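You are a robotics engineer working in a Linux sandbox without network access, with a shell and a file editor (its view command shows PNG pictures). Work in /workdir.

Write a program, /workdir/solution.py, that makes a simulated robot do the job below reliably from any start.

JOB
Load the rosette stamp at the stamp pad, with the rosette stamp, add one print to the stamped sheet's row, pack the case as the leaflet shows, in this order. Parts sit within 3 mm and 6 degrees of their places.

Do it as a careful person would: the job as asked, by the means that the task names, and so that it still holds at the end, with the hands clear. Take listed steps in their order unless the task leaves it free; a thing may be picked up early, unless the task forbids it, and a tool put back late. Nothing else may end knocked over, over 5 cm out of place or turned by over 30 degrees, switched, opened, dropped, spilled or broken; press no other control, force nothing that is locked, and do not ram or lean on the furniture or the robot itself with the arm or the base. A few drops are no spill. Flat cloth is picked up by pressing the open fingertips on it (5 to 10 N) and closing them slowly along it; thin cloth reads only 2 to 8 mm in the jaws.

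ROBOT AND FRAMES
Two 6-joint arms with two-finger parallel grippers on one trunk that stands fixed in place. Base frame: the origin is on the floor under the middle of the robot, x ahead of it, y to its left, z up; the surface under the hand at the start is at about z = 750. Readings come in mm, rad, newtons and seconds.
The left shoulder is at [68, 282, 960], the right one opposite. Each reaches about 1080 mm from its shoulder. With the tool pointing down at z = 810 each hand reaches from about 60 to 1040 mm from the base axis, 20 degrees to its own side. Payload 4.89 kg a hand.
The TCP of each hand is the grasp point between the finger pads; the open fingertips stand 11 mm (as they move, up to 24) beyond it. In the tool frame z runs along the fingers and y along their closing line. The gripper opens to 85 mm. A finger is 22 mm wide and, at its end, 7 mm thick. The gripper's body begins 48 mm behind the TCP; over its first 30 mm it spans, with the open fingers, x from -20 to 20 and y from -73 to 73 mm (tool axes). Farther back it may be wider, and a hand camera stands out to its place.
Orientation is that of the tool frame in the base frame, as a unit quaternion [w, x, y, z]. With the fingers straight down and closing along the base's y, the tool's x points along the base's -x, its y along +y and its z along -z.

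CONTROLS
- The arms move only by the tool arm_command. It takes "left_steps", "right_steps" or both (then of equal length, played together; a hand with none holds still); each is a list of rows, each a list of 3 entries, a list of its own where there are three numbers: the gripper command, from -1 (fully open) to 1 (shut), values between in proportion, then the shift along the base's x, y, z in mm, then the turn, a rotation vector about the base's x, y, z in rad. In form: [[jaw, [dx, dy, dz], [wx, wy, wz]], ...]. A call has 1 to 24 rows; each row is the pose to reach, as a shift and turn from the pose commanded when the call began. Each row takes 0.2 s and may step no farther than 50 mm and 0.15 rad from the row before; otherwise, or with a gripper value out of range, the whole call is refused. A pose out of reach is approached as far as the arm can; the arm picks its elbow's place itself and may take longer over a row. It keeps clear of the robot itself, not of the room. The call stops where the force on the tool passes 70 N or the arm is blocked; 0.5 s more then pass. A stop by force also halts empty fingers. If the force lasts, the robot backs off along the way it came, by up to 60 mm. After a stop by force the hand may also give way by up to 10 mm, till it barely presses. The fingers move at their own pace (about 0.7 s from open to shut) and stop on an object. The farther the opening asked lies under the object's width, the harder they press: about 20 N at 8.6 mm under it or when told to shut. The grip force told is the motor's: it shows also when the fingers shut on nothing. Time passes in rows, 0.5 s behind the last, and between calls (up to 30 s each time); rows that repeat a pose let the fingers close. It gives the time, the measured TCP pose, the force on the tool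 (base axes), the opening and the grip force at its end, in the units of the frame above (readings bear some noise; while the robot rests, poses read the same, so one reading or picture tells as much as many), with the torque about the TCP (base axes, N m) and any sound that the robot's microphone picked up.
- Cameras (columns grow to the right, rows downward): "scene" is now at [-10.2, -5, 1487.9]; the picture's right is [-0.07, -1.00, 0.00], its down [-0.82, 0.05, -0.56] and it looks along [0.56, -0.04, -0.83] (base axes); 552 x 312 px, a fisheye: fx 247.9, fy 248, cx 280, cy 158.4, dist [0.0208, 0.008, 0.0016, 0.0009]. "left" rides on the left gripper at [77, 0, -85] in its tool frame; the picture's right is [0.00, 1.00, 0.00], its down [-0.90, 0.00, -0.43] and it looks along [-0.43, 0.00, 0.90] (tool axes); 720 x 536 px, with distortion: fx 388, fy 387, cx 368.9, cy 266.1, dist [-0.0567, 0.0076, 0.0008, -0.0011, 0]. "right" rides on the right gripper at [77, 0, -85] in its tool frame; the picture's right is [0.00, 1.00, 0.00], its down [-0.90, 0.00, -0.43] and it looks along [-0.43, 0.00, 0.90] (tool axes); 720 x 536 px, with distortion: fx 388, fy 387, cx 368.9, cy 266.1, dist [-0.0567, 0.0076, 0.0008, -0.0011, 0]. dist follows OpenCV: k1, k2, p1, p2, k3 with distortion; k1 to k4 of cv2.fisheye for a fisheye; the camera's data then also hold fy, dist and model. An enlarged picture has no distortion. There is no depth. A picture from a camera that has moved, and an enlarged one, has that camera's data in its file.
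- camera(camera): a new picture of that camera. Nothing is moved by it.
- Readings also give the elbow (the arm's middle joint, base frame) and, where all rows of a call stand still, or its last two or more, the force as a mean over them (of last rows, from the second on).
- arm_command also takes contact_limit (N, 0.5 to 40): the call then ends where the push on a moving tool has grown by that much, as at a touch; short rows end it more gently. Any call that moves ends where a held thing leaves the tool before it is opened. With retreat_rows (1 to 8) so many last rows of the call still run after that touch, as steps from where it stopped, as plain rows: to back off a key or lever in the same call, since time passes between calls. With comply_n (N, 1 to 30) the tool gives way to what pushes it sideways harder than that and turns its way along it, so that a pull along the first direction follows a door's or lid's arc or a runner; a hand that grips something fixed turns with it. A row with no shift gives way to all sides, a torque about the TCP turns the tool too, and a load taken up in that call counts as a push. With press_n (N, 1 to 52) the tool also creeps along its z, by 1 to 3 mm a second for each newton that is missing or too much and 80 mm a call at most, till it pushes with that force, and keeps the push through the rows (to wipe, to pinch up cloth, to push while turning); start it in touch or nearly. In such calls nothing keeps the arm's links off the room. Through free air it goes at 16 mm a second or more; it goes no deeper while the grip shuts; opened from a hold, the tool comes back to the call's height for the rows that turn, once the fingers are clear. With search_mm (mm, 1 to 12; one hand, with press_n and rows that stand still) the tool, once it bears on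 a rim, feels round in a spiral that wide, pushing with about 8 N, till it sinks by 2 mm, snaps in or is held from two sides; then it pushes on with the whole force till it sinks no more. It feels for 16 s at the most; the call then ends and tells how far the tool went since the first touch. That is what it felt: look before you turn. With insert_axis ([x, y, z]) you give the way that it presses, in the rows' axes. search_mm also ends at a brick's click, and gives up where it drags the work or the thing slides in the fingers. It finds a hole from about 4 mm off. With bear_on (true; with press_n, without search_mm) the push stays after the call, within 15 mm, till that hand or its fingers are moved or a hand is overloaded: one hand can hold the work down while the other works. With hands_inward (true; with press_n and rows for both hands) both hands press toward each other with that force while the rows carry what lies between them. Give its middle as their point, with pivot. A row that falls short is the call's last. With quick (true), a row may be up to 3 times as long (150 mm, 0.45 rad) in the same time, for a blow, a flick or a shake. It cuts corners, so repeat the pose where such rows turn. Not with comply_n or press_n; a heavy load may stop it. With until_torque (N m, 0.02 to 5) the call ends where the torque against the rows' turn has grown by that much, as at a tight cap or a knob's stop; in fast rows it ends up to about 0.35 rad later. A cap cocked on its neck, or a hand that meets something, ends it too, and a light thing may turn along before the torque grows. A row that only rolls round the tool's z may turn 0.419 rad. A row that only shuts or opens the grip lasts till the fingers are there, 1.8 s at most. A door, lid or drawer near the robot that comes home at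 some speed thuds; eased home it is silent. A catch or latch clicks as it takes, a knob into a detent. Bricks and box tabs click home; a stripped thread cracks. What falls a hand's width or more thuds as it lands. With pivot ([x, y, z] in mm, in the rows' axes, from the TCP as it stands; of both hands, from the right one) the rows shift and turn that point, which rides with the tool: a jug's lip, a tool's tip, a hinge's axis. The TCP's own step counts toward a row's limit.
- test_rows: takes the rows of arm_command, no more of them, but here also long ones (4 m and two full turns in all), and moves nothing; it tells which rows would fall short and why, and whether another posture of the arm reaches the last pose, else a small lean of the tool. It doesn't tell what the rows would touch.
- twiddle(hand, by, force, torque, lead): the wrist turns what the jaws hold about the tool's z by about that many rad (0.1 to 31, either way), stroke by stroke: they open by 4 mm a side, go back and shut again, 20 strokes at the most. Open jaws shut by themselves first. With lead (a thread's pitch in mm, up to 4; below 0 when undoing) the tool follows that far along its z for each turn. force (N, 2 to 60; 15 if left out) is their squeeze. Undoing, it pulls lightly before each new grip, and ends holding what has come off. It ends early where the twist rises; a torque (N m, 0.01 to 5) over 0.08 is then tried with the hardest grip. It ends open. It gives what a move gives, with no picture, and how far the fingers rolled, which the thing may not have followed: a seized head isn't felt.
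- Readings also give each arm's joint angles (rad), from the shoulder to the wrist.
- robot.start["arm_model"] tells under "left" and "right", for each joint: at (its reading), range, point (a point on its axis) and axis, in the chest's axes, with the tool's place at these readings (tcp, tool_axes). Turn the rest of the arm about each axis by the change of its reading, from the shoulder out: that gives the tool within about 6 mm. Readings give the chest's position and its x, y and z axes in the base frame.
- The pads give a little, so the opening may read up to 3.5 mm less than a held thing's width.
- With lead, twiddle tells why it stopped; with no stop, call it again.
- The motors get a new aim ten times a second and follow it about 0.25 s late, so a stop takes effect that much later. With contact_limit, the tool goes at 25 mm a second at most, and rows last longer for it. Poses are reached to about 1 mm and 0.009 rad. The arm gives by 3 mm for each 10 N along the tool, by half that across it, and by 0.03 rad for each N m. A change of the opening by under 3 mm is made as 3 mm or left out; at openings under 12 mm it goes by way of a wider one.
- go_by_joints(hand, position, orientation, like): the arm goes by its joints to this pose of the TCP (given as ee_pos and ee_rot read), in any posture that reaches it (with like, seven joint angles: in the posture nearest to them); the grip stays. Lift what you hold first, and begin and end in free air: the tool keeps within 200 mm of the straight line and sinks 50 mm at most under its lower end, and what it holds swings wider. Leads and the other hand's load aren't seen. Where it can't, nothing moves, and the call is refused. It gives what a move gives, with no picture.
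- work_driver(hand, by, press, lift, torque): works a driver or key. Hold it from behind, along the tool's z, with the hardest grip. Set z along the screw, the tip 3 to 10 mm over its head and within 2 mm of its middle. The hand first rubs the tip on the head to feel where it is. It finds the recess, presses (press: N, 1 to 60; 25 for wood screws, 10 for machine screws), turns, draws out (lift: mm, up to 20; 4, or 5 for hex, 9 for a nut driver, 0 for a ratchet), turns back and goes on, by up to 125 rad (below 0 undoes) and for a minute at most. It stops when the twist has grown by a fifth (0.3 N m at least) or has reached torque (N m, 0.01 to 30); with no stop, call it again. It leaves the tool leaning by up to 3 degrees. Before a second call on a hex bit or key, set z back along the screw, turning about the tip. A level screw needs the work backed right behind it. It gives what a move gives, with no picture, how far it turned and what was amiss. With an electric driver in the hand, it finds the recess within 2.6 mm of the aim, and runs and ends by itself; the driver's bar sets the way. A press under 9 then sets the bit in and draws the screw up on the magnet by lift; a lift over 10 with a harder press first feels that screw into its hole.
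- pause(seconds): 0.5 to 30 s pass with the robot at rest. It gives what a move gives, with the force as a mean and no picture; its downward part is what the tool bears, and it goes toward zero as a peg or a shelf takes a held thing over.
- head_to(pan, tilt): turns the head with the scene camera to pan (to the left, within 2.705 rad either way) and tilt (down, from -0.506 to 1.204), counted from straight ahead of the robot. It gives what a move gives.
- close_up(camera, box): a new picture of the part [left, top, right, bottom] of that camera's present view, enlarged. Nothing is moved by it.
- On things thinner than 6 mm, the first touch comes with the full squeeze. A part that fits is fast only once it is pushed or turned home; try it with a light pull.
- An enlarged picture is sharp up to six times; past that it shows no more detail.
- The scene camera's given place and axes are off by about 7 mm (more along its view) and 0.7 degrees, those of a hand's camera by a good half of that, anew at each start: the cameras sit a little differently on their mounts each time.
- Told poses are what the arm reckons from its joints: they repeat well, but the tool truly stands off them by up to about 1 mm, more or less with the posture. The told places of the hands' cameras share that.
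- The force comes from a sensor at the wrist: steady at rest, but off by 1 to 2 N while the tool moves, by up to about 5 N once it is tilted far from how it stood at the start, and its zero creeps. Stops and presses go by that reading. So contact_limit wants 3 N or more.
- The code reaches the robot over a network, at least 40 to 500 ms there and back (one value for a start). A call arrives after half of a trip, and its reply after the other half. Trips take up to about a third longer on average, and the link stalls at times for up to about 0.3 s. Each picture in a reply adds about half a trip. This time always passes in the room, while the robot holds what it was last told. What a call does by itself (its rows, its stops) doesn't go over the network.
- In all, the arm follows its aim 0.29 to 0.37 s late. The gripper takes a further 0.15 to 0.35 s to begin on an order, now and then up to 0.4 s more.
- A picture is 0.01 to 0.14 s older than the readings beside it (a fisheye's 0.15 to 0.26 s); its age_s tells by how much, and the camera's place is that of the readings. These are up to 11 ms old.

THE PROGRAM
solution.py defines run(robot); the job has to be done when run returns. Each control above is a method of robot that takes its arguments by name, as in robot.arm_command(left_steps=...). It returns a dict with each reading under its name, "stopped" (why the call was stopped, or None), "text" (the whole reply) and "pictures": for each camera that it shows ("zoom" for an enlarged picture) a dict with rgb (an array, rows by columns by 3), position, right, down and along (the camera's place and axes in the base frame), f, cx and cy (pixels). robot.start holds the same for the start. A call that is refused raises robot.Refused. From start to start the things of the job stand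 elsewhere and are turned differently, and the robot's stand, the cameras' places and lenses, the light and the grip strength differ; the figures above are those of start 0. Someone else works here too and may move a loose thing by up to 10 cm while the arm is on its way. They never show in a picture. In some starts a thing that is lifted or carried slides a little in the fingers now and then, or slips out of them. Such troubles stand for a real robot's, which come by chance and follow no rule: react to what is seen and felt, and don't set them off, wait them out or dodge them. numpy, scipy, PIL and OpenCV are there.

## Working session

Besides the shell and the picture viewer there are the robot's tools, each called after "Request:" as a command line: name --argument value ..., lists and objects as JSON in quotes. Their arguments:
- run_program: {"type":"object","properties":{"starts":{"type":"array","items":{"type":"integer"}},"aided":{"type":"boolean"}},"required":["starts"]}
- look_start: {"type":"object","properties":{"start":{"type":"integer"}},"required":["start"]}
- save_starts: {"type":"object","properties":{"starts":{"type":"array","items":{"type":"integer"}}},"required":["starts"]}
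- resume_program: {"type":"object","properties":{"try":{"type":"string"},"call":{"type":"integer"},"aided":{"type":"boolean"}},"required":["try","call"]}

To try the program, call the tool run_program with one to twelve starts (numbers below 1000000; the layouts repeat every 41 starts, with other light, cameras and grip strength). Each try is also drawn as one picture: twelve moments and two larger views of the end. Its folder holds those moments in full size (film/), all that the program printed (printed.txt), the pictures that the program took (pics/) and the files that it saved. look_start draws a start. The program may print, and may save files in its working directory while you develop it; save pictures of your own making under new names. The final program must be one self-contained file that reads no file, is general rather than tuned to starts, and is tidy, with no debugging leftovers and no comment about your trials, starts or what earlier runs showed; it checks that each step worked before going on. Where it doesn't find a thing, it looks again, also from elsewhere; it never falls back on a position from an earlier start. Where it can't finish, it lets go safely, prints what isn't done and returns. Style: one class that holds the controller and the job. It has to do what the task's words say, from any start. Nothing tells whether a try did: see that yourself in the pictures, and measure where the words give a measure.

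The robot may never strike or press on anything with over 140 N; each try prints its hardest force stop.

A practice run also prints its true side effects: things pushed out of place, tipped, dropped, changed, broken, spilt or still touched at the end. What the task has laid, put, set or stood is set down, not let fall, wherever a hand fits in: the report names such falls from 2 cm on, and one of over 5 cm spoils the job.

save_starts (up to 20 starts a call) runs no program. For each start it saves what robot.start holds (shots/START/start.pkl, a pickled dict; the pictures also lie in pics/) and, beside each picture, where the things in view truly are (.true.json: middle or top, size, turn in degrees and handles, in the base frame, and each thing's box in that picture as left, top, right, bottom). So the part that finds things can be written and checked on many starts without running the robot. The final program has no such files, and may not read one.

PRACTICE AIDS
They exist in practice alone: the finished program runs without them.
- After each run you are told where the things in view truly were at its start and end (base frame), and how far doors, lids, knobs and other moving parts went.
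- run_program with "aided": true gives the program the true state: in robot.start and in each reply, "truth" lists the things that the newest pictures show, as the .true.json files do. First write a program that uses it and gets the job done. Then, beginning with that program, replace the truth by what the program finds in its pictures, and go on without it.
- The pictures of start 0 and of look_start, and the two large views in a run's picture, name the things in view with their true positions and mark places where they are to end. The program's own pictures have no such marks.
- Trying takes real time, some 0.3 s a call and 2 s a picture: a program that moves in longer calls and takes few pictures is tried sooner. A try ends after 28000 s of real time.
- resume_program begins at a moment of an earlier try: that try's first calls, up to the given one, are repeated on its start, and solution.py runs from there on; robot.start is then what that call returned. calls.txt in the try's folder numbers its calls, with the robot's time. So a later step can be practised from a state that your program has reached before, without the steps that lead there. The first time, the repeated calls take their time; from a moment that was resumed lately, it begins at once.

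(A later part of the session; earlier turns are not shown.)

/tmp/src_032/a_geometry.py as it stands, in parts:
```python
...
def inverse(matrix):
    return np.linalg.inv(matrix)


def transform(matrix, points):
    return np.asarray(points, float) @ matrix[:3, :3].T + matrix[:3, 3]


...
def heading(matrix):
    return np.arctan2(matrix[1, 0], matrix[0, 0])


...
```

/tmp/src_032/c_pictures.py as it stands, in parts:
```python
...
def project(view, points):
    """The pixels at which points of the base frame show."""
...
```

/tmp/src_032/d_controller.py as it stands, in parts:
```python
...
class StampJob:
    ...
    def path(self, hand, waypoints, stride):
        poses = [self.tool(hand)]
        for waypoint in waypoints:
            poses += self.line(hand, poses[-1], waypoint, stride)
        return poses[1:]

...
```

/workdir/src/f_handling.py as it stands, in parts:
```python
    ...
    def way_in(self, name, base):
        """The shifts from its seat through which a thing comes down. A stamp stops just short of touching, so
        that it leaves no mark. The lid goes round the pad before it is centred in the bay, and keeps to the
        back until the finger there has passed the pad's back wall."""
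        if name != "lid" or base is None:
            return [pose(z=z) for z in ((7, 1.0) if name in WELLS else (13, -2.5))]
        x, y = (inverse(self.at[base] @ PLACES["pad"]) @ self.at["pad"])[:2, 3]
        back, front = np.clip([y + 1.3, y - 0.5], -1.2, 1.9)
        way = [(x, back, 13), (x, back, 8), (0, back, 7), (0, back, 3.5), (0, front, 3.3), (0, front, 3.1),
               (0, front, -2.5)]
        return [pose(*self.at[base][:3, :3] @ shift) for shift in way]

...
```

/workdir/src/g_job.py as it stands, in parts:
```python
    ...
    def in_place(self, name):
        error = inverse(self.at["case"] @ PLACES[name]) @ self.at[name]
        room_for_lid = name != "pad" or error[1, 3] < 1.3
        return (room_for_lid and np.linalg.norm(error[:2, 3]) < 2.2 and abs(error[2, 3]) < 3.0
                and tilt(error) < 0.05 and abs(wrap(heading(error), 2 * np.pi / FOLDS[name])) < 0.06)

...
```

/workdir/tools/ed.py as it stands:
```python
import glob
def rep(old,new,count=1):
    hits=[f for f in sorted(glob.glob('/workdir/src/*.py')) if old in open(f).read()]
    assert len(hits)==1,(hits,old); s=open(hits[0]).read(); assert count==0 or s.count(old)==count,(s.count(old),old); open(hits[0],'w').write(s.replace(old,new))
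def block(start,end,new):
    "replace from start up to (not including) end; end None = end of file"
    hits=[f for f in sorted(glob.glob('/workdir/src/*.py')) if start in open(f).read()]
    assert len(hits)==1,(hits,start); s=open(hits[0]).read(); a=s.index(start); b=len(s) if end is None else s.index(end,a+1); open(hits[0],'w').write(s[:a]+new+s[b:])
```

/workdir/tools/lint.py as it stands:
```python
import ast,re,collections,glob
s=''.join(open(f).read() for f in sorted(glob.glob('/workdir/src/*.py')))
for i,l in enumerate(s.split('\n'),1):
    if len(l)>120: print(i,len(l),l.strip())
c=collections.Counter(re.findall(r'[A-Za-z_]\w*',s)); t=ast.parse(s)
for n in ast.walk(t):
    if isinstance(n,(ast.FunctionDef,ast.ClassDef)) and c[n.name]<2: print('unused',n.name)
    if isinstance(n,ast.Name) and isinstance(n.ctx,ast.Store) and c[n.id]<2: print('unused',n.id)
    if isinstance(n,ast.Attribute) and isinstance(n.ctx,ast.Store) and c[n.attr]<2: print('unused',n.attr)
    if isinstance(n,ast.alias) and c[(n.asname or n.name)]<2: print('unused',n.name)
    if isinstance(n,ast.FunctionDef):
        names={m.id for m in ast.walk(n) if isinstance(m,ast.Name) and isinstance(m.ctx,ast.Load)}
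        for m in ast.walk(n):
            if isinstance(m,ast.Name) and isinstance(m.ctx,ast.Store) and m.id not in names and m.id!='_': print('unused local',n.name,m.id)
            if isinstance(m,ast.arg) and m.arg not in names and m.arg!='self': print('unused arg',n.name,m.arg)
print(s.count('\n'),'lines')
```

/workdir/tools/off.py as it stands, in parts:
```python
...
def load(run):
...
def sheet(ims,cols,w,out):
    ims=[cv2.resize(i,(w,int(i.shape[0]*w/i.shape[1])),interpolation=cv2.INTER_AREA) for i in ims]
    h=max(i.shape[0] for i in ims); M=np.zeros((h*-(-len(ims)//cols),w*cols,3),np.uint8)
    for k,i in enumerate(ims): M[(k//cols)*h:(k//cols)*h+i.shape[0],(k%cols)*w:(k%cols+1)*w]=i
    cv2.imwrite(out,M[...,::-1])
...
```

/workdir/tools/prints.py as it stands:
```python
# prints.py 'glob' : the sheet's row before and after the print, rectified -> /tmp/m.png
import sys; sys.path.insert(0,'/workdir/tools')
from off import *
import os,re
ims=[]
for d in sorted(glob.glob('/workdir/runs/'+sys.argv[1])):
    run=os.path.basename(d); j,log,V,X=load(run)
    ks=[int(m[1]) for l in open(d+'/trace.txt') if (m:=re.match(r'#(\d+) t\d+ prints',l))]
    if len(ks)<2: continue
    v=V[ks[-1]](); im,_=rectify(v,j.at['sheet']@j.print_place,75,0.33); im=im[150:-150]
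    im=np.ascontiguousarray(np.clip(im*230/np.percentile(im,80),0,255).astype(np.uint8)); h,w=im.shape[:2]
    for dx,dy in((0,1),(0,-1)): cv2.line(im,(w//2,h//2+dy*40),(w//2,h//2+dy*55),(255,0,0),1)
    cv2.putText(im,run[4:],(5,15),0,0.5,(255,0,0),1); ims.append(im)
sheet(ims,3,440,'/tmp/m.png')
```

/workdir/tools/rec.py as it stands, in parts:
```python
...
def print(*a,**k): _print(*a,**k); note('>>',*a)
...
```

```bash
cd /workdir; awk '/grip pad/{c++} c>=2' runs/032_start156/trace.txt | cut -c1-150 | head -120
```

```text
#124 t240 grip pad ('left', [180.0, -0.0, 0.0], [0.0, -0.0, 23.0])
#126 t244  still pad True [588.0 90.8 751.1 | -171.4 t0.0] 0.95 true [589.0, 91.0] 750.0 -171.0 t0
#131 t256  still case True [635.9 -200.9 750.4 | -102.8 t0.0] 1.00 true [636.0, -200.0] 750.0 -103.0 t0
#132 t256  hold pad [-0.11 -0.25 -0.  ] [ 0.26 -0.24 -0.06] 0.76 60.5 true [652.0, -134.0] 790.0 -103.0 t0
#134 t263  feel True [ 0.86 -0.22  1.61] [-0.7 -0.3  1.5]
#138 t271 exam pad True [652.2 -134.2 756.4 | -102.8 t0.0] 0.93 true [652.0, -133.0] 756.0 -103.0 t0
#138 t271  still case True [635.7 -200.8 750.5 | -102.8 t0.0] 1.00 true [636.0, -200.0] 750.0 -103.0 t0
#138 t271 PLACED pad False [-0.58  1.31  0.3 ] 0.01 0.03
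#138 SETBACK the pad does not sit right
>> Trying again: the pad does not sit right.
#141 t280 exam pad True [652.8 -133.4 756.1 | -102.6 t0.0] 0.98 true [652.0, -133.0] 756.0 -103.0 t0
#141 t280 grip pad ('right', [180.0, -0.0, 0.0], [0.0, -0.0, 23.0])
#143 t285  still pad True [652.1 -133.9 756.8 | -102.6 t0.0] 0.96 true [652.0, -133.0] 756.0 -103.0 t0
#148 t295  still case True [636.3 -200.6 750.0 | -102.6 t0.0] 0.98 true [636.0, -200.0] 750.0 -103.0 t0
#149 t295  hold pad [0.29 0.1  0.03] [ 0.18 -0.41 -0.1 ] 0.84 60.5 true [651.0, -134.0] 790.0 -103.0 t0
#151 t301  feel True [ 0.36 -0.09  1.98] [-0.2 -0.4  1.4]
#155 t309 exam pad True [652.1 -133.9 756.0 | -103.0 t0.0] 0.98 true [652.0, -134.0] 756.0 -103.0 t0
#155 t309  still case True [636.6 -200.3 750.1 | -102.6 t0.0] 1.00 true [636.0, -200.0] 750.0 -103.0 t0
#155 t309 PLACED pad True [-0.23  0.58  0.37] -0.34 0.02
#158 t317 exam lid True [590.1 241.5 751.3 | -171.6 t0.0] 1.00 true [590.0, 242.0] 750.0 -171.0 t0
#161 t325 exam case True [636.7 -200.2 750.0 | -102.6 t0.0] 0.99 true [636.0, -200.0] 750.0 -103.0 t0
#162 t325  still pad True [652.4 -133.5 755.7 | -102.9 t0.0] 0.98 true [652.0, -134.0] 756.0 -103.0 t0
#162 t325 PLACED pad True [-0.54  0.8   0.15] -0.32 0.02
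#165 t333 exam lid True [590.1 241.6 750.8 | -171.5 t0.0] 1.00 true [590.0, 242.0] 750.0 -171.0 t0
#165 t333 grip lid ('left', [180.0, -0.0, 0.0], [52.0, -0.0, 25.0])
#167 t337  still lid True [589.8 241.0 751.2 | -171.5 t0.0] 1.00 true [590.0, 242.0] 750.0 -171.0 t0
   #170 STOP stopped in row 7 (left hand): the held thing left the tool; the commanded pose is now the measured one
#170 SETBACK the lid slipped out of the fingers
>> Trying again: the lid slipped out of the fingers.
#172 t348 exam lid True [590.6 241.4 751.3 | -171.1 t0.0] 1.00 true [590.0, 242.0] 750.0 -171.0 t0
#175 t356 exam case True [636.8 -200.4 749.9 | -102.6 t0.0] 0.99 true [636.0, -200.0] 750.0 -103.0 t0
#176 t356  still pad True [652.4 -133.7 755.7 | -102.9 t0.0] 0.99 true [652.0, -134.0] 756.0 -103.0 t0
#176 t356 PLACED pad True [-0.49  0.66  0.2 ] -0.26 0.02
#179 t364 exam lid True [590.1 241.8 750.8 | -171.1 t0.0] 1.00 true [590.0, 242.0] 750.0 -171.0 t0
#179 t364 grip lid ('left', [180.0, -0.0, 0.0], [52.0, -0.0, 25.0])
#181 t368  still lid True [590.3 241.2 751.0 | -171.0 t0.0] 1.00 true [590.0, 242.0] 750.0 -171.0 t0
#186 t380  still case True [635.9 -200.8 750.7 | -102.8 t0.0] 0.99 true [636.0, -200.0] 750.0 -103.0 t0
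#187 t380  hold lid [ 0.07 -0.39  0.11] [ 0.11 -0.42  0.1 ] 0.93 63.2 true [651.0, -133.0] 790.0 -103.0 t0
#189 t387  feel True [0.4  0.28 0.55] [-1.2 -0.2  1.1]
#193 t395 exam lid True [649.7 -133.7 758.9 | -102.6 t0.0] 1.00 true [650.0, -133.0] 758.0 -102.0 t0
#193 t395  still case True [636.0 -200.8 750.5 | -102.8 t0.0] 1.00 true [636.0, -200.0] 750.0 -103.0 t0
#193 t395 PLACED lid True [-0.44 -0.04  0.77] 0.21 0.01
#195 t399 exam rosette True [618.0 343.8 750.4 | -34.2 t0.0] 1.00 true [617.0, 344.0] 750.0 146.0 t0
#195 t399 grip rosette ('left', [45.0, 0.0, 0.0], [-0.0, -0.0, 35.0])
#197 t402  still rosette True [617.6 343.6 750.8 | -34.2 t0.0] 1.00 true [617.0, 344.0] 750.0 146.0 t0
#202 t415  still case True [635.7 -201.0 750.8 | -102.8 t0.0] 0.97 true [636.0, -200.0] 750.0 -103.0 t0
#203 t415  hold rosette [0.5  0.33 2.1 ] [-0.38  0.32 -0.  ] 0.97 12.8 true [655.0, -210.0] 789.0 77.0 t0
#205 t420  feel False [0.14 0.06 0.83] [-0.9 -0.5  0.6]
#209 t426 exam rosette True [654.3 -210.9 756.9 | -103.1 t0.0] 1.00 true [655.0, -210.0] 756.0 77.0 t0
#209 t426  still case True [636.2 -201.0 750.2 | -102.8 t0.0] 1.00 true [636.0, -200.0] 750.0 -103.0 t0
#209 t426 PLACED rosette True [ 0.01 -0.09  1.11] -0.33 0.01
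#211 t431 exam star True [778.0 225.0 750.9 | 22.0 t0.0] 1.00 true [778.0, 226.0] 750.0 -122.0 t0
#211 t431 grip star ('left', [-45.0, -0.0, -0.0], [-0.0, 0.0, 35.0])
#213 t434  still star True [777.6 225.1 751.1 | 22.0 t0.0] 1.00 true [778.0, 226.0] 750.0 -122.0 t0
#218 t446  still case True [635.9 -200.9 750.7 | -102.8 t0.0] 0.96 true [636.0, -200.0] 750.0 -103.0 t0
#219 t446  hold star [ 0.05 -0.24 -0.22] [ 0.75 -0.13  1.  ] 0.96 13.2 true [648.0, -242.0] 790.0 -175.0 t1
#221 t450  feel True [-0.35 -0.31  5.03] [-0.7 -0.8  0.8]
#225 t455  still case True [636.0 -200.6 750.6 | -102.8 t0.0] 0.96 true [636.0, -200.0] 750.0 -103.0 t0
#226 t455  hold star [0.07 0.1  0.28] [-0.24  0.2  -1.  ] 0.95 13.2 true [648.0, -242.0] 790.0 -174.0 t0
#228 t460  feel False [-0.1   0.2   1.41] [-0.8 -0.3  0.6]
#232 t466 exam star True [646.9 -242.9 756.9 | -33.1 t0.0] 1.00 true [647.0, -242.0] 756.0 -176.0 t0
#232 t466  still case True [636.3 -201.0 750.3 | -102.8 t0.0] 1.00 true [636.0, -200.0] 750.0 -103.0 t0
#232 t466 PLACED star True [-0.07 -0.38  0.98] -2.29 0.02
#237 t479 exam heart True [926.3 -108.3 754.8 | -61.0 t0.0] 0.94 true [927.0, -108.0] 754.0 -61.0 t0
#237 t479 grip heart ('right', [120.0, -14.0, -0.0], [3.0, -5.0, 37.0])
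#239 t484  still heart True [926.2 -108.8 754.9 | -61.0 t0.0] 0.99 true [927.0, -108.0] 754.0 -61.0 t0
#244 t496  still case True [636.1 -200.3 750.5 | -102.6 t0.0] 1.00 true [636.0, -200.0] 750.0 -103.0 t0
#245 t496  hold heart [ 0.15 -0.13  0.39] [0.12 0.22 1.  ] 1.00 13.2 true [641.0, -275.0] 791.0 -103.0 t0
#247 t501  feel False [-0.02 -0.1   0.59] [-0.9 -0.6  0.1]
#251 t507 exam heart True [640.6 -274.2 757.2 | -101.7 t0.0] 0.89 true [641.0, -274.0] 756.0 -102.0 t0
#251 t507  still case True [636.4 -200.1 750.0 | -102.6 t0.0] 1.00 true [636.0, -200.0] 750.0 -103.0 t0
#251 t507 PLACED heart True [-0.18  0.39  1.56] 0.90 0.01
#253 t512 exam sun True [923.7 -155.0 754.9 | -7.0 t0.0] 0.98 true [924.0, -155.0] 754.0 -98.0 t0
#253 t512 grip sun ('right', [30.0, -14.0, -0.0], [-5.0, -3.0, 37.0])
#255 t515  still sun True [923.3 -154.9 754.8 | -7.0 t0.0] 0.98 true [924.0, -155.0] 754.0 -98.0 t0
#260 t526  still case True [635.8 -200.1 750.5 | -102.6 t0.0] 0.99 true [636.0, -200.0] 750.0 -103.0 t0
#261 t526  hold sun [0.1  0.14 0.86] [-0.31  0.44 -0.95] 1.00 13.2 true [633.0, -307.0] 791.0 -132.0 t0
#263 t531  feel False [ 0.38 -0.21  1.08] [-1.1 -0.2  0.1]
#267 t536 exam sun True [633.5 -306.4 756.7 | -12.7 t0.0] 1.00 true [634.0, -306.0] 756.0 -132.0 t0
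#267 t536  still case True [636.5 -200.2 750.0 | -102.7 t0.0] 1.00 true [636.0, -200.0] 750.0 -103.0 t0
#267 t536 PLACED sun True [-0.33  0.53  1.09] 0.05 0.00
#269 t540 exam moon True [926.8 -195.8 754.9 | -69.0 t0.0] 0.96 true [927.0, -196.0] 754.0 -68.0 t0
#269 t540 grip moon ('right', [120.0, -0.0, 0.0], [0.0, -0.0, 35.0])
#271 t545  still moon True [926.9 -196.4 754.8 | -68.0 t0.0] 0.99 true [927.0, -196.0] 754.0 -68.0 t0
#276 t557  still case True [636.3 -200.3 750.1 | -102.6 t0.0] 1.00 true [636.0, -200.0] 750.0 -103.0 t0
#277 t557  hold moon [ 0.02  0.51 -0.08] [ -0.45  -0.37 -19.  ] 1.00 13.2 true [616.0, -201.0] 791.0 -83.0 t1
#279 t562  feel True [ 0.44 -0.01  5.61] [-0.6 -0.8  1. ]
#283 t566  still case True [636.2 -200.3 750.3 | -102.7 t0.0] 0.99 true [636.0, -200.0] 750.0 -103.0 t0
#284 t566  hold moon [ 0.17 -0.13  0.08] [0.22 0.02 0.  ] 1.00 13.2 true [616.0, -201.0] 791.0 -102.0 t1
#286 t572  feel True [0.2  0.07 4.89] [-0.4 -0.9  1.4]
#288 t575  feel False [0.3  0.37 1.29] [-0.7 -0.4  0.4]
#292 t580 exam moon True [616.6 -200.7 757.1 | -102.6 t0.0] 1.00 true [616.0, -201.0] 756.0 -102.0 t0
#292 t580  still case True [636.7 -200.0 750.1 | -102.6 t0.0] 1.00 true [636.0, -200.0] 750.0 -103.0 t0
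#292 t580 PLACED moon True [-0.53  0.53  1.3 ] -0.03 0.00
#294 t584 exam flower True [883.6 -109.6 755.0 | 11.0 t0.0] 1.00 true [884.0, -109.0] 754.0 -61.0 t0
#294 t584 grip flower ('right', [0.0, -0.0, 0.0], [-0.0, 0.0, 35.0])
#296 t586  still flower True [883.7 -109.8 755.0 | 11.0 t0.0] 1.00 true [884.0, -109.0] 754.0 -61.0 t0
#301 t598  still case True [636.4 -200.4 750.3 | -102.7 t0.0] 1.00 true [636.0, -200.0] 750.0 -103.0 t0
#302 t598  hold flower [0.24 0.41 0.15] [ 0.09 -0.17 -0.  ] 0.97 13.2 true [608.0, -232.0] 791.0 -30.0 t0
#304 t602  feel False [0.32 0.27 1.06] [-0.6 -0.7  1.3]
#308 t609 exam flower True [609.1 -233.2 756.6 | 41.4 t0.0] 0.81 true [609.0, -233.0] 756.0 -31.0 t0
#308 t609  still case True [636.5 -200.0 750.1 | -102.6 t0.0] 1.00 true [636.0, -200.0] 750.0 -103.0 t0
#308 t609 PLACED flower True [-0.24  0.47  0.9 ] -0.02 0.01
#310 t612 exam arrow True [880.6 -196.0 755.0 | -78.0 t0.0] 1.00 true [881.0, -196.0] 754.0 -78.0 t0
#310 t612 grip arrow ('right', [150.0, -0.0, 0.0], [0.0, -0.0, 35.0])
#312 t618  still arrow True [880.8 -196.1 754.4 | -78.0 t0.0] 1.00 true [881.0, -196.0] 754.0 -78.0 t0
#317 t630  still case True [636.3 -200.5 750.4 | -102.7 t0.0] 0.98 true [636.0, -200.0] 750.0 -103.0 t0
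#318 t630  hold arrow [0.58 0.35 0.94] [ -0.42  -0.17 -15.  ] 0.92 12.8 true [601.0, -265.0] 790.0 -88.0 t1
#320 t636  feel False [ 0.17 -0.05  0.78] [-0.4 -0.7  0.9]
#324 t642 exam arrow True [601.2 -265.5 757.0 | -102.8 t0.0] 0.78 true [602.0, -265.0] 756.0 -103.0 t0
#324 t642  still case True [636.2 -200.5 750.0 | -102.6 t0.0] 1.00 true [636.0, -200.0] 750.0 -103.0 t0
#324 t642 PLACED arrow True [-0.51  0.09  1.42] -0.22 0.00
#326 t646 exam hood True [784.1 -193.2 750.3 | 84.7 t0.0] 0.93 true [784.0, -193.0] 750.0 -95.0 t0
#328 t649 exam case True [636.6 -200.0 749.7 | -102.7 t0.0] 1.00 true [636.0, -200.0] 750.0 -103.0 t0
#329 t649  still lid True [650.3 -133.1 758.5 | -102.4 t0.0] 1.00 true [650.0, -133.0] 758.0 -102.0 t0
#329 t649 PLACED lid True [-0.35  0.12  1.12] 0.28 0.01
#330 t649  still rosette True [655.0 -210.0 757.2 | -103.0 t0.0] 1.00 true [655.0, -210.0] 756.0 77.0 t0
#330 t649 PLACED rosette True [0.09 0.14 1.85] -0.33 0.02
#331 t649  still star True [647.6 -242.0 756.7 | -32.9 t0.0] 1.00 true [647.0, -242.0] 756.0 -176.0 t0
#331 t649 PLACED star True [-0.06 -0.08  1.41] -2.29 0.02
```

```bash
cd /workdir; sed -n '168,290p' runs/032_start156/trace.txt | grep -v "PLACED.*True\|still \(star\|heart\|sun\|moon\|flower\|arrow\|rosette\)" | cut -c1-150 | head -100
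```

```text
#338 t659 exam hood True [784.2 -193.2 750.3 | 84.7 t0.0] 0.94 true [784.0, -193.0] 750.0 -95.0 t0
#338 t659 grip hood ('right', [-90.0, -0.0, 0.0], [0.0, 0.0, 62.0])
#340 t662  still hood True [783.6 -193.7 750.2 | 84.7 t0.0] 0.77 true [784.0, -193.0] 750.0 -95.0 t0
   #344 STOP stopped in row 8 (right hand): the held thing left the tool; the commanded pose is now the measured one
#344 SETBACK the hood slipped out of the fingers
>> Trying again: the hood slipped out of the fingers.
#346 t673 exam hood False guess [637.5 -200.9 750.0 | 77.5 t0.0] 0.41 true [677.0, -203.0] 750.0 -103.0 t13
#350 t684 exam hood True [671.8 -200.9 758.7 | 77.1 t12.3] 0.87 true [677.0, -203.0] 750.0 -103.0 t13
#352 t687 exam hood False guess [671.8 -200.9 758.7 | 77.1 t12.3] 0.68 true [677.0, -203.0] 750.0 -103.0 t13
#356 t697 exam hood True [671.9 -200.9 758.5 | 77.2 t12.4] 0.84 true [677.0, -203.0] 750.0 -103.0 t13
#356 t697 grip hood ('right', [-90.0, -0.0, 0.0], [0.0, 0.0, 62.0])
#358 t701  still hood True [671.3 -200.6 759.6 | 76.8 t12.6] 0.67 true [677.0, -203.0] 750.0 -103.0 t13
#363 t710  hold hood [-0.28 -0.12  1.16] [ 0.18 -0.26  4.49] 0.75 21.6 true [784.0, -193.0] 790.0 -100.0 t0
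#365 t722  feel True [-0.23 -0.66 -0.29] [-0.5 -0.8  0.5]
#369 t727 exam case True [636.9 -200.2 750.0 | -102.6 t0.0] 1.00 true [636.0, -200.0] 750.0 -103.0 t0
#370 t727  still lid True [647.6 -133.4 758.7 | -102.8 t0.0] 1.00 true [647.0, -133.0] 758.0 -103.0 t0
#370 t727 PLACED lid False [ 0.5  -2.7   1.07] -0.18 0.01
#372 t729 exam lid True [647.4 -133.1 758.2 | -102.8 t0.0] 0.99 true [647.0, -133.0] 758.0 -103.0 t0
#372 t729 PLACED lid False [ 0.24 -3.03  0.56] -0.20 0.02
#374 t732 exam lid True [647.3 -133.4 758.4 | -102.8 t0.0] 0.99 true [647.0, -133.0] 758.0 -103.0 t0
#376 t735 spot [587.3 90.6 750.0 | 0.0 t0.0]
#378 t738 exam lid True [647.2 -133.3 758.2 | -102.8 t0.0] 0.99 true [647.0, -133.0] 758.0 -103.0 t0
#378 t738 grip lid ('right', [180.0, -0.0, 0.0], [-52.0, 0.0, 25.0])
#380 t743  still lid True [647.0 -134.0 758.3 | -102.8 t0.0] 1.00 true [647.0, -133.0] 758.0 -103.0 t0
#385 t754  hold lid [-0.98 -1.22  3.6 ] [-0.21 -4.83 -0.87] 0.98 63.2 true [588.0, 91.0] 784.0 -136.0 t5
#387 t760  feel True [0.74 0.5  0.58] [-0.6 -0.3  1.4]
#391 t767 exam case True [636.8 -200.2 749.7 | -102.6 t0.0] 0.99 true [636.0, -200.0] 750.0 -103.0 t0
#392 t767  still pad True [650.1 -133.9 755.5 | -101.6 t0.0] 0.96 true [649.0, -134.0] 756.0 -102.0 t0
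#395 t775 exam lid True [587.6 91.2 751.2 | -137.2 t0.0] 1.00 true [588.0, 92.0] 750.0 -137.0 t0
#395 t775 grip lid ('left', [180.0, -0.0, 0.0], [-52.0, 0.0, 25.0])
#397 t780  still lid True [587.6 91.0 751.0 | -137.2 t0.0] 1.00 true [588.0, 92.0] 750.0 -137.0 t0
#402 t791  still case True [635.6 -200.9 750.0 | -102.9 t0.0] 1.00 true [636.0, -200.0] 750.0 -103.0 t0
#403 t791  hold lid [ 0.36 -0.08  0.56] [ 0.03 -0.32  0.14] 0.98 63.2 true [651.0, -132.0] 791.0 -103.0 t0
#405 t797  feel True [-0.88  0.4   3.59] [ 0.1 -0.1  2. ]
#409 t802  still case True [635.8 -200.7 750.0 | -102.9 t0.0] 1.00 true [636.0, -200.0] 750.0 -103.0 t0
#410 t802  hold lid [ 0.12  0.06 -0.01] [-0.18 -0.04 -0.03] 0.98 63.2 true [650.0, -133.0] 791.0 -103.0 t0
#412 t808  feel True [-1.25 -0.05  3.81] [-0.7 -0.8  2.3]
#414 t814  feel True [-1.05  0.95  3.31] [-0.9 -0.7  1.3]
#416 t820  feel True [-1.55  0.05  3.41] [-0.5 -0.3  1.7]
#418 t826  feel True [-1.25 -0.45  3.61] [-0.8 -0.9  1.4]
#420 t832  feel True [-0.05 -0.55  3.11] [-0.6 -0.4  0.5]
#424 t837  still case True [635.9 -200.8 750.0 | -102.9 t0.0] 1.00 true [636.0, -200.0] 750.0 -103.0 t0
#425 t837  hold lid [ 0.63  0.02 -4.2 ] [ 0.06  5.61 -0.1 ] 0.98 63.2 true [649.0, -133.0] 791.0 -103.0 t6
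#427 t843  feel True [-0.9  -0.19  3.26] [-0.8 -0.5  1.1]
#429 t849  feel True [-1.7   1.71  3.06] [-0.8 -0.4  2. ]
#431 t854  feel True [-1.5   0.81  3.26] [-0.5 -0.5  1.6]
#433 t858  feel True [-1.9  -0.59 11.86] [-0.6 -0.5  1.2]
#435 t861  feel True [-0.2  -2.19 12.16] [-0.4 -0.1  1.3]
#437 t866  feel True [ 0.3  -0.29  3.06] [-0.3 -0.5  2. ]
#439 t872  feel True [0.   0.91 3.36] [-0.9  0.   2. ]
#443 t884  feel True [-36.2  210.81  -6.94] [-0.9 -0.3  2.3]
#445 SETBACK the lid does not go into its place
>> Trying again: the lid does not go into its place.
#447 t892 exam lid True [587.8 91.6 751.3 | -137.3 t0.0] 1.00 true [588.0, 92.0] 750.0 -137.0 t0
#450 t900 exam case True [636.5 -200.3 749.6 | -102.6 t0.0] 1.00 true [636.0, -200.0] 750.0 -103.0 t0
#451 t900  still pad True [649.4 -134.0 755.4 | -103.2 t0.0] 0.93 true [649.0, -134.0] 756.0 -103.0 t0
#454 t908 exam lid True [587.9 91.7 751.1 | -137.3 t0.0] 1.00 true [588.0, 92.0] 750.0 -137.0 t0
#454 t908 grip lid ('left', [180.0, -0.0, 0.0], [-52.0, 0.0, 25.0])
#456 t913  still lid True [587.6 91.2 751.0 | -137.3 t0.0] 1.00 true [588.0, 92.0] 750.0 -137.0 t0
#461 t924  still case True [636.1 -200.6 750.0 | -102.9 t0.0] 1.00 true [636.0, -200.0] 750.0 -103.0 t0
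#462 t924  hold lid [ 0.09 -0.31  0.62] [ 0.18 -0.44  0.31] 0.99 63.2 true [651.0, -133.0] 790.0 -103.0 t0
#464 t930  feel True [-0.53 -0.12  3.51] [-0.4 -0.1  2.2]
#468 t935  still case True [636.1 -200.9 750.0 | -102.8 t0.0] 1.00 true [636.0, -200.0] 750.0 -103.0 t0
#469 t935  hold lid [ 0.19 -0.04  0.05] [-0.09  0.08  0.03] 0.98 63.2 true [649.0, -133.0] 791.0 -103.0 t0
#471 t942  feel True [-1.09 -0.32  3.48] [-0.6 -0.1  1.9]
#473 t947  feel True [-0.49  1.28  3.48] [-1.  -0.2  1.7]
#475 t954  feel True [-1.89  0.68  0.98] [-0.3 -0.9  1.6]
#479 t961 exam lid True [647.8 -133.5 758.8 | -103.1 t0.0] 1.00 true [648.0, -133.0] 758.0 -103.0 t0
#479 t961  still case True [635.9 -201.0 750.5 | -102.8 t0.0] 1.00 true [636.0, -200.0] 750.0 -103.0 t0
#483 t972 exam rosette True [654.7 -210.4 756.6 | -103.1 t0.0] 0.88 true [655.0, -210.0] 756.0 77.0 t0
#491 t983 exam hood True [784.2 -193.7 750.3 | 84.5 t0.0] 0.96 true [784.0, -194.0] 750.0 -95.0 t0
#491 t983 grip hood ('right', [-90.0, -0.0, 0.0], [0.0, 0.0, 62.0])
#493 t986  still hood True [783.8 -194.1 750.3 | 84.6 t0.0] 0.79 true [784.0, -194.0] 750.0 -95.0 t0
#498 t996  still case True [636.4 -200.1 750.0 | -102.6 t0.0] 0.99 true [636.0, -200.0] 750.0 -103.0 t0
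#499 t996  hold hood [ 0.13 -0.02  0.05] [-0.36  0.06 -0.07] 0.83 22.1 true [636.0, -201.0] 792.0 -103.0 t0
#501 t1002  feel True [ 0.97 -0.62  0.71] [-0.1 -1.3  0.9]
#505 t1007 exam hood True [637.8 -199.8 756.2 | 77.1 t0.0] 0.85 true [637.0, -200.0] 756.0 -103.0 t0
#505 t1007  still case False [636.4 -200.1 750.0 | -102.6 t0.0] 0.00 true [637.0, -200.0] 750.0 -103.0 t0
>> The print is made and the case is packed.
>> real 1092 cpu 109 pictures 166 165
```

```bash
cd /workdir; for f in runs/032_start*/trace.txt; do echo -n "$f: "; awk '/hold lid/{l=1;next} /hold/{l=0} l&&/feel/{printf "%s | ", $0} ' $f | sed 's/#[0-9]* t[0-9]*  feel//g; s/\] \[[^]]*\]/]/g' | cut -c1-220; echo; done
```

```text
runs/032_start141/trace.txt:  True [-0.05  0.29 -0.09] |  True [-0.44 -0.09  3.22] |  True [-0.19 -0.26  3.17] |  True [-0.39  0.64  0.17] | 

runs/032_start142/trace.txt:  True [ 0.76 -0.07  0.22] |  True [ 0.59 -0.16  0.66] | 

runs/032_start145/trace.txt:  True [-0.6   0.07  0.49] |  True [ 0.61 -0.54  0.56] | 

runs/032_start148/trace.txt:  True [ 0.2   0.21 -0.27] |  True [ 0.36 -0.04  0.39] | 

runs/032_start149/trace.txt:  True [ 0.23 -0.49  0.23] |  True [ 1.24 -0.79  5.61] |  True [-0.25  0.22  0.76] | 

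runs/032_start150/trace.txt:  True [ 0.63 -0.25  1.09] |  True [ 0.19 -0.15  1.04] | 

runs/032_start151/trace.txt:  True [0.09 0.12 0.4 ] |  True [0.02 0.26 0.35] | 

runs/032_start152/trace.txt:  True [ 0.35  0.23 -0.2 ] |  True [-0.25 -0.21  0.05] | 

runs/032_start153/trace.txt:  True [-0.15  0.22  0.04] |  True [ 0.44 -0.44  0.15] | 

runs/032_start154/trace.txt:  True [0.02 0.01 0.4 ] |  True [0.46 0.17 0.48] |  True [-2.74  0.02 11.65] |  True [-1.94  0.19 11.83] |  True [-2.74  1.09 11.73] |  True [-1.14  0.39  0.73] | 

runs/032_start155/trace.txt:  True [0.24 0.11 0.45] |  True [-0.65 -0.68  0.49] | 

runs/032_start156/trace.txt:  True [0.57 0.38 0.92] |  True [0.4  0.28 0.55] |  True [0.74 0.5  0.58] |  True [-0.88  0.4   3.59] |  True [-1.25 -0.05  3.81] |  True [-1.05  0.95  3.31] |  True [-1.55  0.05  3.41] |  True [-1.25 -0.45  3.61] |  True
```

```bash
cd /workdir; for s in 141 149 154; do echo == $s; awk '/PLACED pad/{c++} c>=2&&!/rosette/{print} /PLACED lid/{exit}' runs/032_start$s/trace.txt | cut -c1-140; done; grep -h "PLACED pad" runs/032*/trace.txt | cut -d' ' -f5- | tr '\n' ';'
```

```text
== 141
#153 t310 PLACED pad True [ 0.87 -0.29  0.21] 0.38 0.01
#156 t318 exam lid True [604.7 214.8 750.3 | -21.8 t0.0] 1.00 true [606.0, 215.0] 750.0 -22.0 t0
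#156 t318 grip lid ('left', [0.0, -0.0, 0.0], [52.0, 0.0, 25.0])
#158 t322  still lid True [605.4 214.7 749.9 | -21.8 t0.0] 1.00 true [606.0, 215.0] 750.0 -22.0 t0
#163 t334  still case True [593.0 -261.0 749.9 | -90.7 t0.0] 1.00 true [593.0, -261.0] 750.0 -91.0 t0
#164 t334  hold lid [ 0.27 -0.19  0.21] [ 0.17 -0.12  0.17] 0.87 63.2 true [592.0, -193.0] 792.0 -91.0 t0
#166 t342  feel True [-0.44 -0.09  3.22] [0.1 0.  1. ]
#170 t347  still case True [592.9 -261.2 749.9 | -90.8 t0.0] 1.00 true [593.0, -261.0] 750.0 -91.0 t0
#171 t347  hold lid [-0.15 -0.02  0.03] [0.08 0.03 0.06] 0.91 63.2 true [593.0, -193.0] 793.0 -91.0 t0
#173 t354  feel True [-0.19 -0.26  3.17] [0.7 0.  0.4]
#175 t361  feel True [-0.39  0.64  0.17] [0.7 0.2 1. ]
#179 t369 exam lid True [591.7 -192.0 757.7 | -90.9 t0.0] 1.00 true [592.0, -192.0] 758.0 -91.0 t0
#179 t369  still case True [593.1 -260.8 749.3 | -90.7 t0.0] 1.00 true [593.0, -261.0] 750.0 -91.0 t0
#179 t369 PLACED lid True [-0.73 -0.83  0.75] -0.16 0.02
== 149
#144 t290 PLACED pad True [ 0.76  0.16 -0.12] 0.34 0.02
#147 t298 exam lid True [588.2 191.3 750.6 | -25.2 t0.0] 1.00 true [589.0, 191.0] 750.0 -25.0 t0
#147 t298 grip lid ('left', [0.0, -0.0, 0.0], [52.0, 0.0, 25.0])
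#149 t302  still lid True [588.3 191.6 750.5 | -25.2 t0.0] 1.00 true [589.0, 191.0] 750.0 -25.0 t0
#154 t314  still case True [658.0 -249.5 750.0 | -94.1 t0.0] 1.00 true [658.0, -249.0] 750.0 -94.0 t0
#155 t314  hold lid [0.32 0.52 0.52] [ 0.19 -0.13 -0.02] 0.87 63.2 true [661.0, -181.0] 791.0 -94.0 t0
#157 t321  feel True [ 1.24 -0.79  5.61] [-0.6  0.3  2.2]
#161 t326  still case True [658.0 -249.4 750.0 | -94.1 t0.0] 1.00 true [658.0, -249.0] 750.0 -94.0 t0
#162 t326  hold lid [-0.01 -0.13 -0.02] [ 0.02 -0.04 -0.02] 0.88 63.2 true [662.0, -182.0] 792.0 -94.0 t1
#164 t334  feel True [-0.25  0.22  0.76] [ 0.2 -0.1  0.4]
#168 t342 exam lid True [660.5 -181.5 758.2 | -94.2 t0.0] 1.00 true [661.0, -182.0] 758.0 -94.0 t0
#168 t342  still case True [657.7 -249.3 749.9 | -94.0 t0.0] 1.00 true [658.0, -249.0] 750.0 -94.0 t0
#168 t342 PLACED lid True [ 0.14 -0.59  0.78] -0.16 0.02
== 154
#154 t321 PLACED pad True [ 0.06 -0.12  0.53] -0.22 0.01
#157 t330 exam lid True [439.1 92.1 751.5 | -19.5 t0.0] 1.00 true [439.0, 92.0] 750.0 -19.0 t0
#157 t330 grip lid ('left', [0.0, -0.0, 0.0], [52.0, 0.0, 25.0])
#159 t334  still lid True [438.9 92.6 750.8 | -19.5 t0.0] 0.99 true [439.0, 92.0] 750.0 -19.0 t0
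#164 t346  still case True [444.7 -333.2 750.1 | 49.2 t0.0] 0.99 true [445.0, -333.0] 750.0 49.0 t0
#165 t346  hold lid [-0.89  1.    3.92] [ 0.22 -4.13  0.59] 0.82 63.1 true [401.0, -385.0] 784.0 49.0 t4
#167 SETBACK the lid slipped out of the fingers
>> Trying again: the lid slipped out of the fingers.
#170 t363 exam lid True [398.9 -385.5 761.6 | 49.6 t0.0] 0.99 true [399.0, -386.0] 758.0 49.0 t3
#172 t368 spot [437.5 -57.8 750.0 | 0.0 t0.0]
#174 t372 exam lid True [399.1 -386.0 761.0 | 49.4 t3.3] 1.00 true [399.0, -386.0] 758.0 49.0 t3
#174 t372 grip lid ('right', [-0.0, -0.0, 0.0], [-52.0, 0.0, 25.0])
#176 t377  still lid True [398.3 -386.0 761.2 | 49.4 t3.4] 0.98 true [399.0, -386.0] 758.0 49.0 t3
#181 t389  hold lid [-0.55 -0.04 -0.16] [-0.21 -0.32  0.14] 0.92 63.1 true [438.0, -58.0] 791.0 15.0 t0
#183 t395  feel True [0.46 0.17 0.48] [-0.3  0.4 -0.1]
#187 t402 exam case True [444.5 -332.9 750.0 | 49.5 t0.0] 0.95 true [445.0, -333.0] 750.0 49.0 t0
#188 t402  still pad True [398.6 -385.1 756.2 | 50.2 t0.0] 0.99 true [398.0, -385.0] 756.0 50.0 t0
#188 t402 PLACED pad True [-1.53  0.99  0.65] 0.72 0.00
#190 t408 exam lid True [437.9 -57.7 750.8 | 14.9 t0.0] 1.00 true [439.0, -58.0] 750.0 15.0 t0
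#190 t408 grip lid ('right', [-0.0, -0.0, 0.0], [-52.0, 0.0, 25.0])
#192 t413  still lid True [437.9 -57.8 750.5 | 14.8 t0.0] 1.00 true [439.0, -58.0] 750.0 15.0 t0
#197 t425  still case True [444.5 -332.6 750.2 | 49.5 t0.0] 0.95 true [445.0, -333.0] 750.0 49.0 t0
#198 t425  hold lid [-0.38  0.3  -0.18] [-0.02 -0.27  0.02] 0.87 63.1 true [402.0, -385.0] 791.0 49.0 t0
#200 t430  feel True [-2.74  0.02 11.65] [-0.3  0.6 -1.3]
#204 t435  still case True [444.2 -333.0 750.1 | 49.5 t0.0] 0.99 true [445.0, -333.0] 750.0 49.0 t0
#205 t435  hold lid [ 0.17 -0.08  0.22] [0.03 0.08 0.01] 0.91 63.1 true [402.0, -385.0] 791.0 49.0 t0
#207 t439  feel True [-1.94  0.19 11.83] [-0.1  0.6  0.7]
#209 t442  feel True [-2.74  1.09 11.73] [0.2 0.3 0.3]
#211 t448  feel True [-1.14  0.39  0.73] [0.  0.4 0.5]
#215 t456 exam lid True [400.9 -384.7 758.6 | 49.5 t0.0] 0.99 true [401.0, -385.0] 758.0 49.0 t0
#215 t456  still case True [445.1 -332.6 750.3 | 49.5 t0.0] 1.00 true [445.0, -333.0] 750.0 49.0 t0
#215 t456 PLACED lid True [-0.35  1.25  0.7 ] -0.03 0.01
True [ 0.92 -0.41  0.7 ] 0.38 0.03;True [ 0.87 -0.29  0.21] 0.38 0.01;True [0.4  0.24 0.63] 0.38 0.02;True [0.19 0.74 0.48] 0.43 0.02;True [0.46 0.33 0.68] 0.40 0.02;True [0.21 0.72 0.46] 0.43 0.04;True [0.26 0.46 0.22] 0.06 0.02;True [-0.01  0.63  0.41] 0.10 0.03;True [ 0.81 -0.32  0.44] 0.29 0.01;True [ 0.76  0.16 -0.12] 0.34 0.02;True [0.31 0.03 0.35] -0.22 0.02;True [-0.07 -0.03 -0.04] -0.16 0.02;True [ 0.45 -0.2   0.58] 0.17 0.02;True [0.13 0.18 0.3 ] 0.27 0.04;True [0.14 0.22 0.14] 0.23 0.04;True [0.36 0.09 0.66] 0.07 0.01;True [0.12 0.67 0.29] 0.13 0.04;True [ 0.31 -0.64  0.49] -0.18 0.01;True [ 0.12 -0.13  0.35] -0.13 0.03;True [-0.17  0.05  0.83] -0.14 0.02;True [ 0.06 -0.12  0.53] -0.22 0.01;True [-1.53  0.99  0.65] 0.72 0.00;True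 [ 0.8  -0.34  0.6 ] 0.37 0.01;True [0.57 0.09 0.29] 0.39 0.02;False [-0.58  1.31  0.3 ] 0.01 0.03;True [-0.23  0.58  0.37] -0.34 0.02;True [-0.54  0.8   0.15] -0.32 0.02;True [-0.49  0.66  0.2 ] -0.26 0.02;True [ 0.36 -1.55  0.2 ] 1.01 0.02;True [ 0.46 -1.85  0.2 ] -0.55 0.02;
```

```bash
cd /workdir/tools; cat drop.py; cat > /tmp/e.py <<'E'
from ed import *
rep('''        back, front = np.clip([y + 1.3, y - 0.5], -1.2, 1.9)
        way = [(x, back, 13), (x, back, 8), (0, back, 7), (0, back, 3.5), (0, front, 3.3), (0, front, 3.1),
               (0, front, -2.5)]
''','''        back, front = min(y + 1.3, 1.9), y - 0.5
        way = [(x, back, 13), (x, back, 8), (0, back, 7), (0, back, 4.1), (0, front, 3.9), (0, front, 3.7),
               (0, front, -2.5)]
''')
rep('''name != "pad" or error[1, 3] < 1.3''','''name != "pad" or abs(error[1, 3]) < 1.3''')
E
PYTHONPATH=. python3 /tmp/e.py; cd ..; python3 tools/lint.py; python3 tools/prints.py 'runs/032*' 2>&1 | tail -15; for s in 141 142 145 150 154; do grep -h "leaflet" runs/032_start$s/trace.txt | head -2; done
```

```text
class Abort(Exception): pass
def run(robot):
    if RESUME:
        robot.start['pictures']={h:robot.camera(camera=h)['pictures'][h] for h in SIDE}
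    R,j=traced(robot); t0=time.time()
    if RESUME:
        restore(j,RESUME); vars(j).update(PATCH)
    n=[0]; f=j.search
    def search(h,name):
        for k,x in enumerate(f(h,name)):
            if k>=MAXGUESS: raise Abort('search')
            yield x
    j.search=search; init=Setback.__init__
    def count(s,*a):
        init(s,*a); n[0]+=1; note(f'#{len(R.log)-1} SETBACK',*a)
        if n[0]>MAXSET: raise Abort('setbacks')
    Setback.__init__=count
    rng=np.random.default_rng(int(robot.start['pictures']['left']['rgb'].sum())%100000)
    travel=j.travel; carry=j.carry; on=[False]; drops=[0]
    def c(h,w):
        on[0]=not toppled(j.held[h].origin) and tilt(w)<0.3
        try: carry(h,w)
        finally: on[0]=False
    def t(h,target,height=TRAVEL_HEIGHT):
        l=j.held[h]
        if on[0] and drops[0]<6 and apart(j.tool(h),target)>30 and rng.random()<{"pad":.25,"lid":.25,"hood":.5}.get(l.name,.2):
            drops[0]+=1; on[0]=False
            j.rest("left" if h=="right" else "right"); j.resting[h]=False
            up,over=(raised(e,max(0.0,height-e[2,3])) for e in (j.tool(h),target))
            way=j.line(h,up,over,10.0); at=way[min(len(way)-1,int(rng.random()*1.1*len(way)))]
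            j.move(h,up,up,at,stride=30.0); lay=l.name in WELLS and rng.random()<0.4
            if lay:
                b=(j.tool(h)@l.pose); c0=[b@offset([0,0,0,*(b[:3,:3].T@j.tool(h)[:3,1]*s)])@inverse(b)@j.tool(h) for s in(1.15,-1.15)]
                c0=min(c0,key=lambda T:posture(h,T)[1]+900*tilt(T@DOWNWARD))
                j.move(h,raised(j.tool(h),40),raised(c0,40),stride=10.0)
            note(f'#{len(R.log)-1} DROP',l.name,'laid' if lay else '',brief(j.tool(h)@l.pose))
            j.jaws[h]=l.model.width+(18 if lay else 7); j.play(h,[j.tool(h)]*4)
            if lay: j.move(h,raised(j.tool(h),40))
            j.set_jaws(h,0.0)
        travel(h,target,height)
    j.carry=c; j.travel=t
    try: j.work()
    except Exception: traceback.print_exc(limit=-3,file=__import__('sys').stdout)
    finally: R.save(); print('real',round(time.time()-t0),'cpu',round(time.process_time()))
unused __init__
1461 lines
Traceback (most recent call last):
  File "/workdir/tools/prints.py", line 14, in <module>
    sheet(ims,3,440,'/tmp/m.png')
    ~~~~~^^^^^^^^^^^^^^^^^^^^^^^^
  File "/workdir/tools/off.py", line 36, in sheet
    h=max(i.shape[0] for i in ims); M=np.zeros((h*-(-len(ims)//cols),w*cols,3),np.uint8)
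ValueError: max() iterable argument is empty
```

```bash
cd /workdir; cat tools/prints.py; python3 tools/prints.py '032*' 2>&1 | tail -15
```

```text
# prints.py 'glob' : the sheet's row before and after the print, rectified -> /tmp/m.png
import sys; sys.path.insert(0,'/workdir/tools')
from off import *
import os,re
ims=[]
for d in sorted(glob.glob('/workdir/runs/'+sys.argv[1])):
    run=os.path.basename(d); j,log,V,X=load(run)
    ks=[int(m[1]) for l in open(d+'/trace.txt') if (m:=re.match(r'#(\d+) t\d+ prints',l))]
    if len(ks)<2: continue
    v=V[ks[-1]](); im,_=rectify(v,j.at['sheet']@j.print_place,75,0.33); im=im[150:-150]
    im=np.ascontiguousarray(np.clip(im*230/np.percentile(im,80),0,255).astype(np.uint8)); h,w=im.shape[:2]
    for dx,dy in((0,1),(0,-1)): cv2.line(im,(w//2,h//2+dy*40),(w//2,h//2+dy*55),(255,0,0),1)
    cv2.putText(im,run[4:],(5,15),0,0.5,(255,0,0),1); ims.append(im)
sheet(ims,3,440,'/tmp/m.png')
```

View /tmp/m.png

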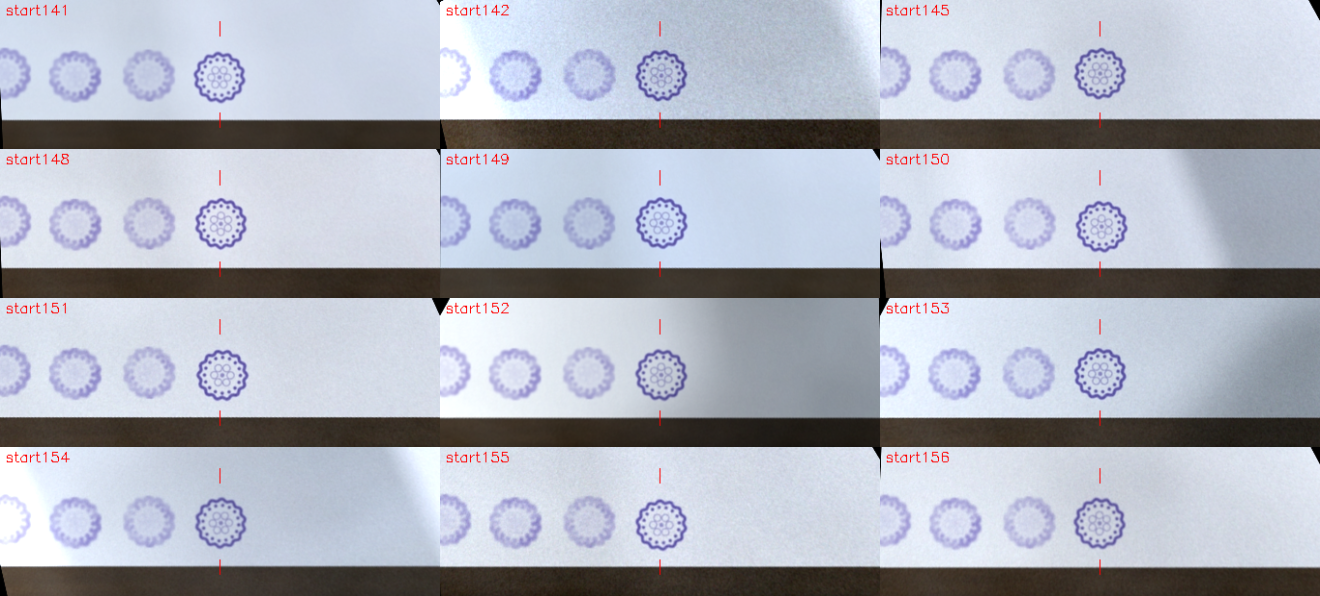

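```bash
cd /workdir; cat > /tmp/lf.py <<'E'
import sys,glob,pickle; sys.path.insert(0,'/workdir/tools')
from off import *
for d in sorted(glob.glob('/workdir/runs/'+sys.argv[1])):
    log,X=pickle.load(open(d+'/log.pkl','rb'))
    s=pickle.loads(X[sorted(X)[45]])
    e=inverse(s['at']['sheet'])@s['at']['leaflet']
    print(d[-8:],s['at']['sheet'][:2,3].round(),e[:3,3].round(),round(np.degrees(heading(e)),1))
E
python3 /tmp/lf.py '032*'
```

```text
start141 [772.  10.] [ 99. 180.   1.] 5.1
start142 [672. -90.] [ 78. 181.   1.] -3.2
start145 [823.  59.] [ 35. 199.   3.] -3.3
start148 [772.  10.] [  0. 193.   1.] 4.7
start149 [821.  10.] [ 89. 213.   1.] 0.2
start150 [772. -39.] [ 13. 204.   1.] -1.6
start151 [773. 109.] [ 34. 208.   1.] -1.9
start152 [822. -91.] [ 76. 172.   2.] 4.0
start153 [773. -91.] [ 69. 185.   0.] 2.7
start154 [672. -89.] [ 85. 200.   1.] 1.5
start155 [772.  10.] [ 73. 169.   1.] 3.1
start156 [822.  59.] [ 99. 192.   1.] 7.0
```

```bash
cd /workdir; cat > /tmp/lf2.py <<'E'
import sys,glob,pickle; sys.path.insert(0,'/workdir/tools')
from off import *
ims=[]
for r in sys.argv[1:]:
    j,log,V,X=load(r)
    k=min(k for k in X if 'leaflet' in pickle.loads(X[k])['at'])
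    s=pickle.loads(X[k]); kk=max(c for c in V if c<k); v=V[kk]()
    im=np.ascontiguousarray(np.clip(v.rgb*1.3,0,255).astype(np.uint8))
    p=project(v,transform(s['at']['leaflet'],[[-211,0,0],[211,0,0],[211,148,274],[-211,148,274]]))
    cv2.polylines(im,[p.astype(np.int32)],True,(255,0,0),1); ims.append(im)
sheet(ims,2,520,'/tmp/m.png')
E
python3 /tmp/lf2.py 032_start148 032_start150 032_start142 032_start156
```

```text
(no output)
```

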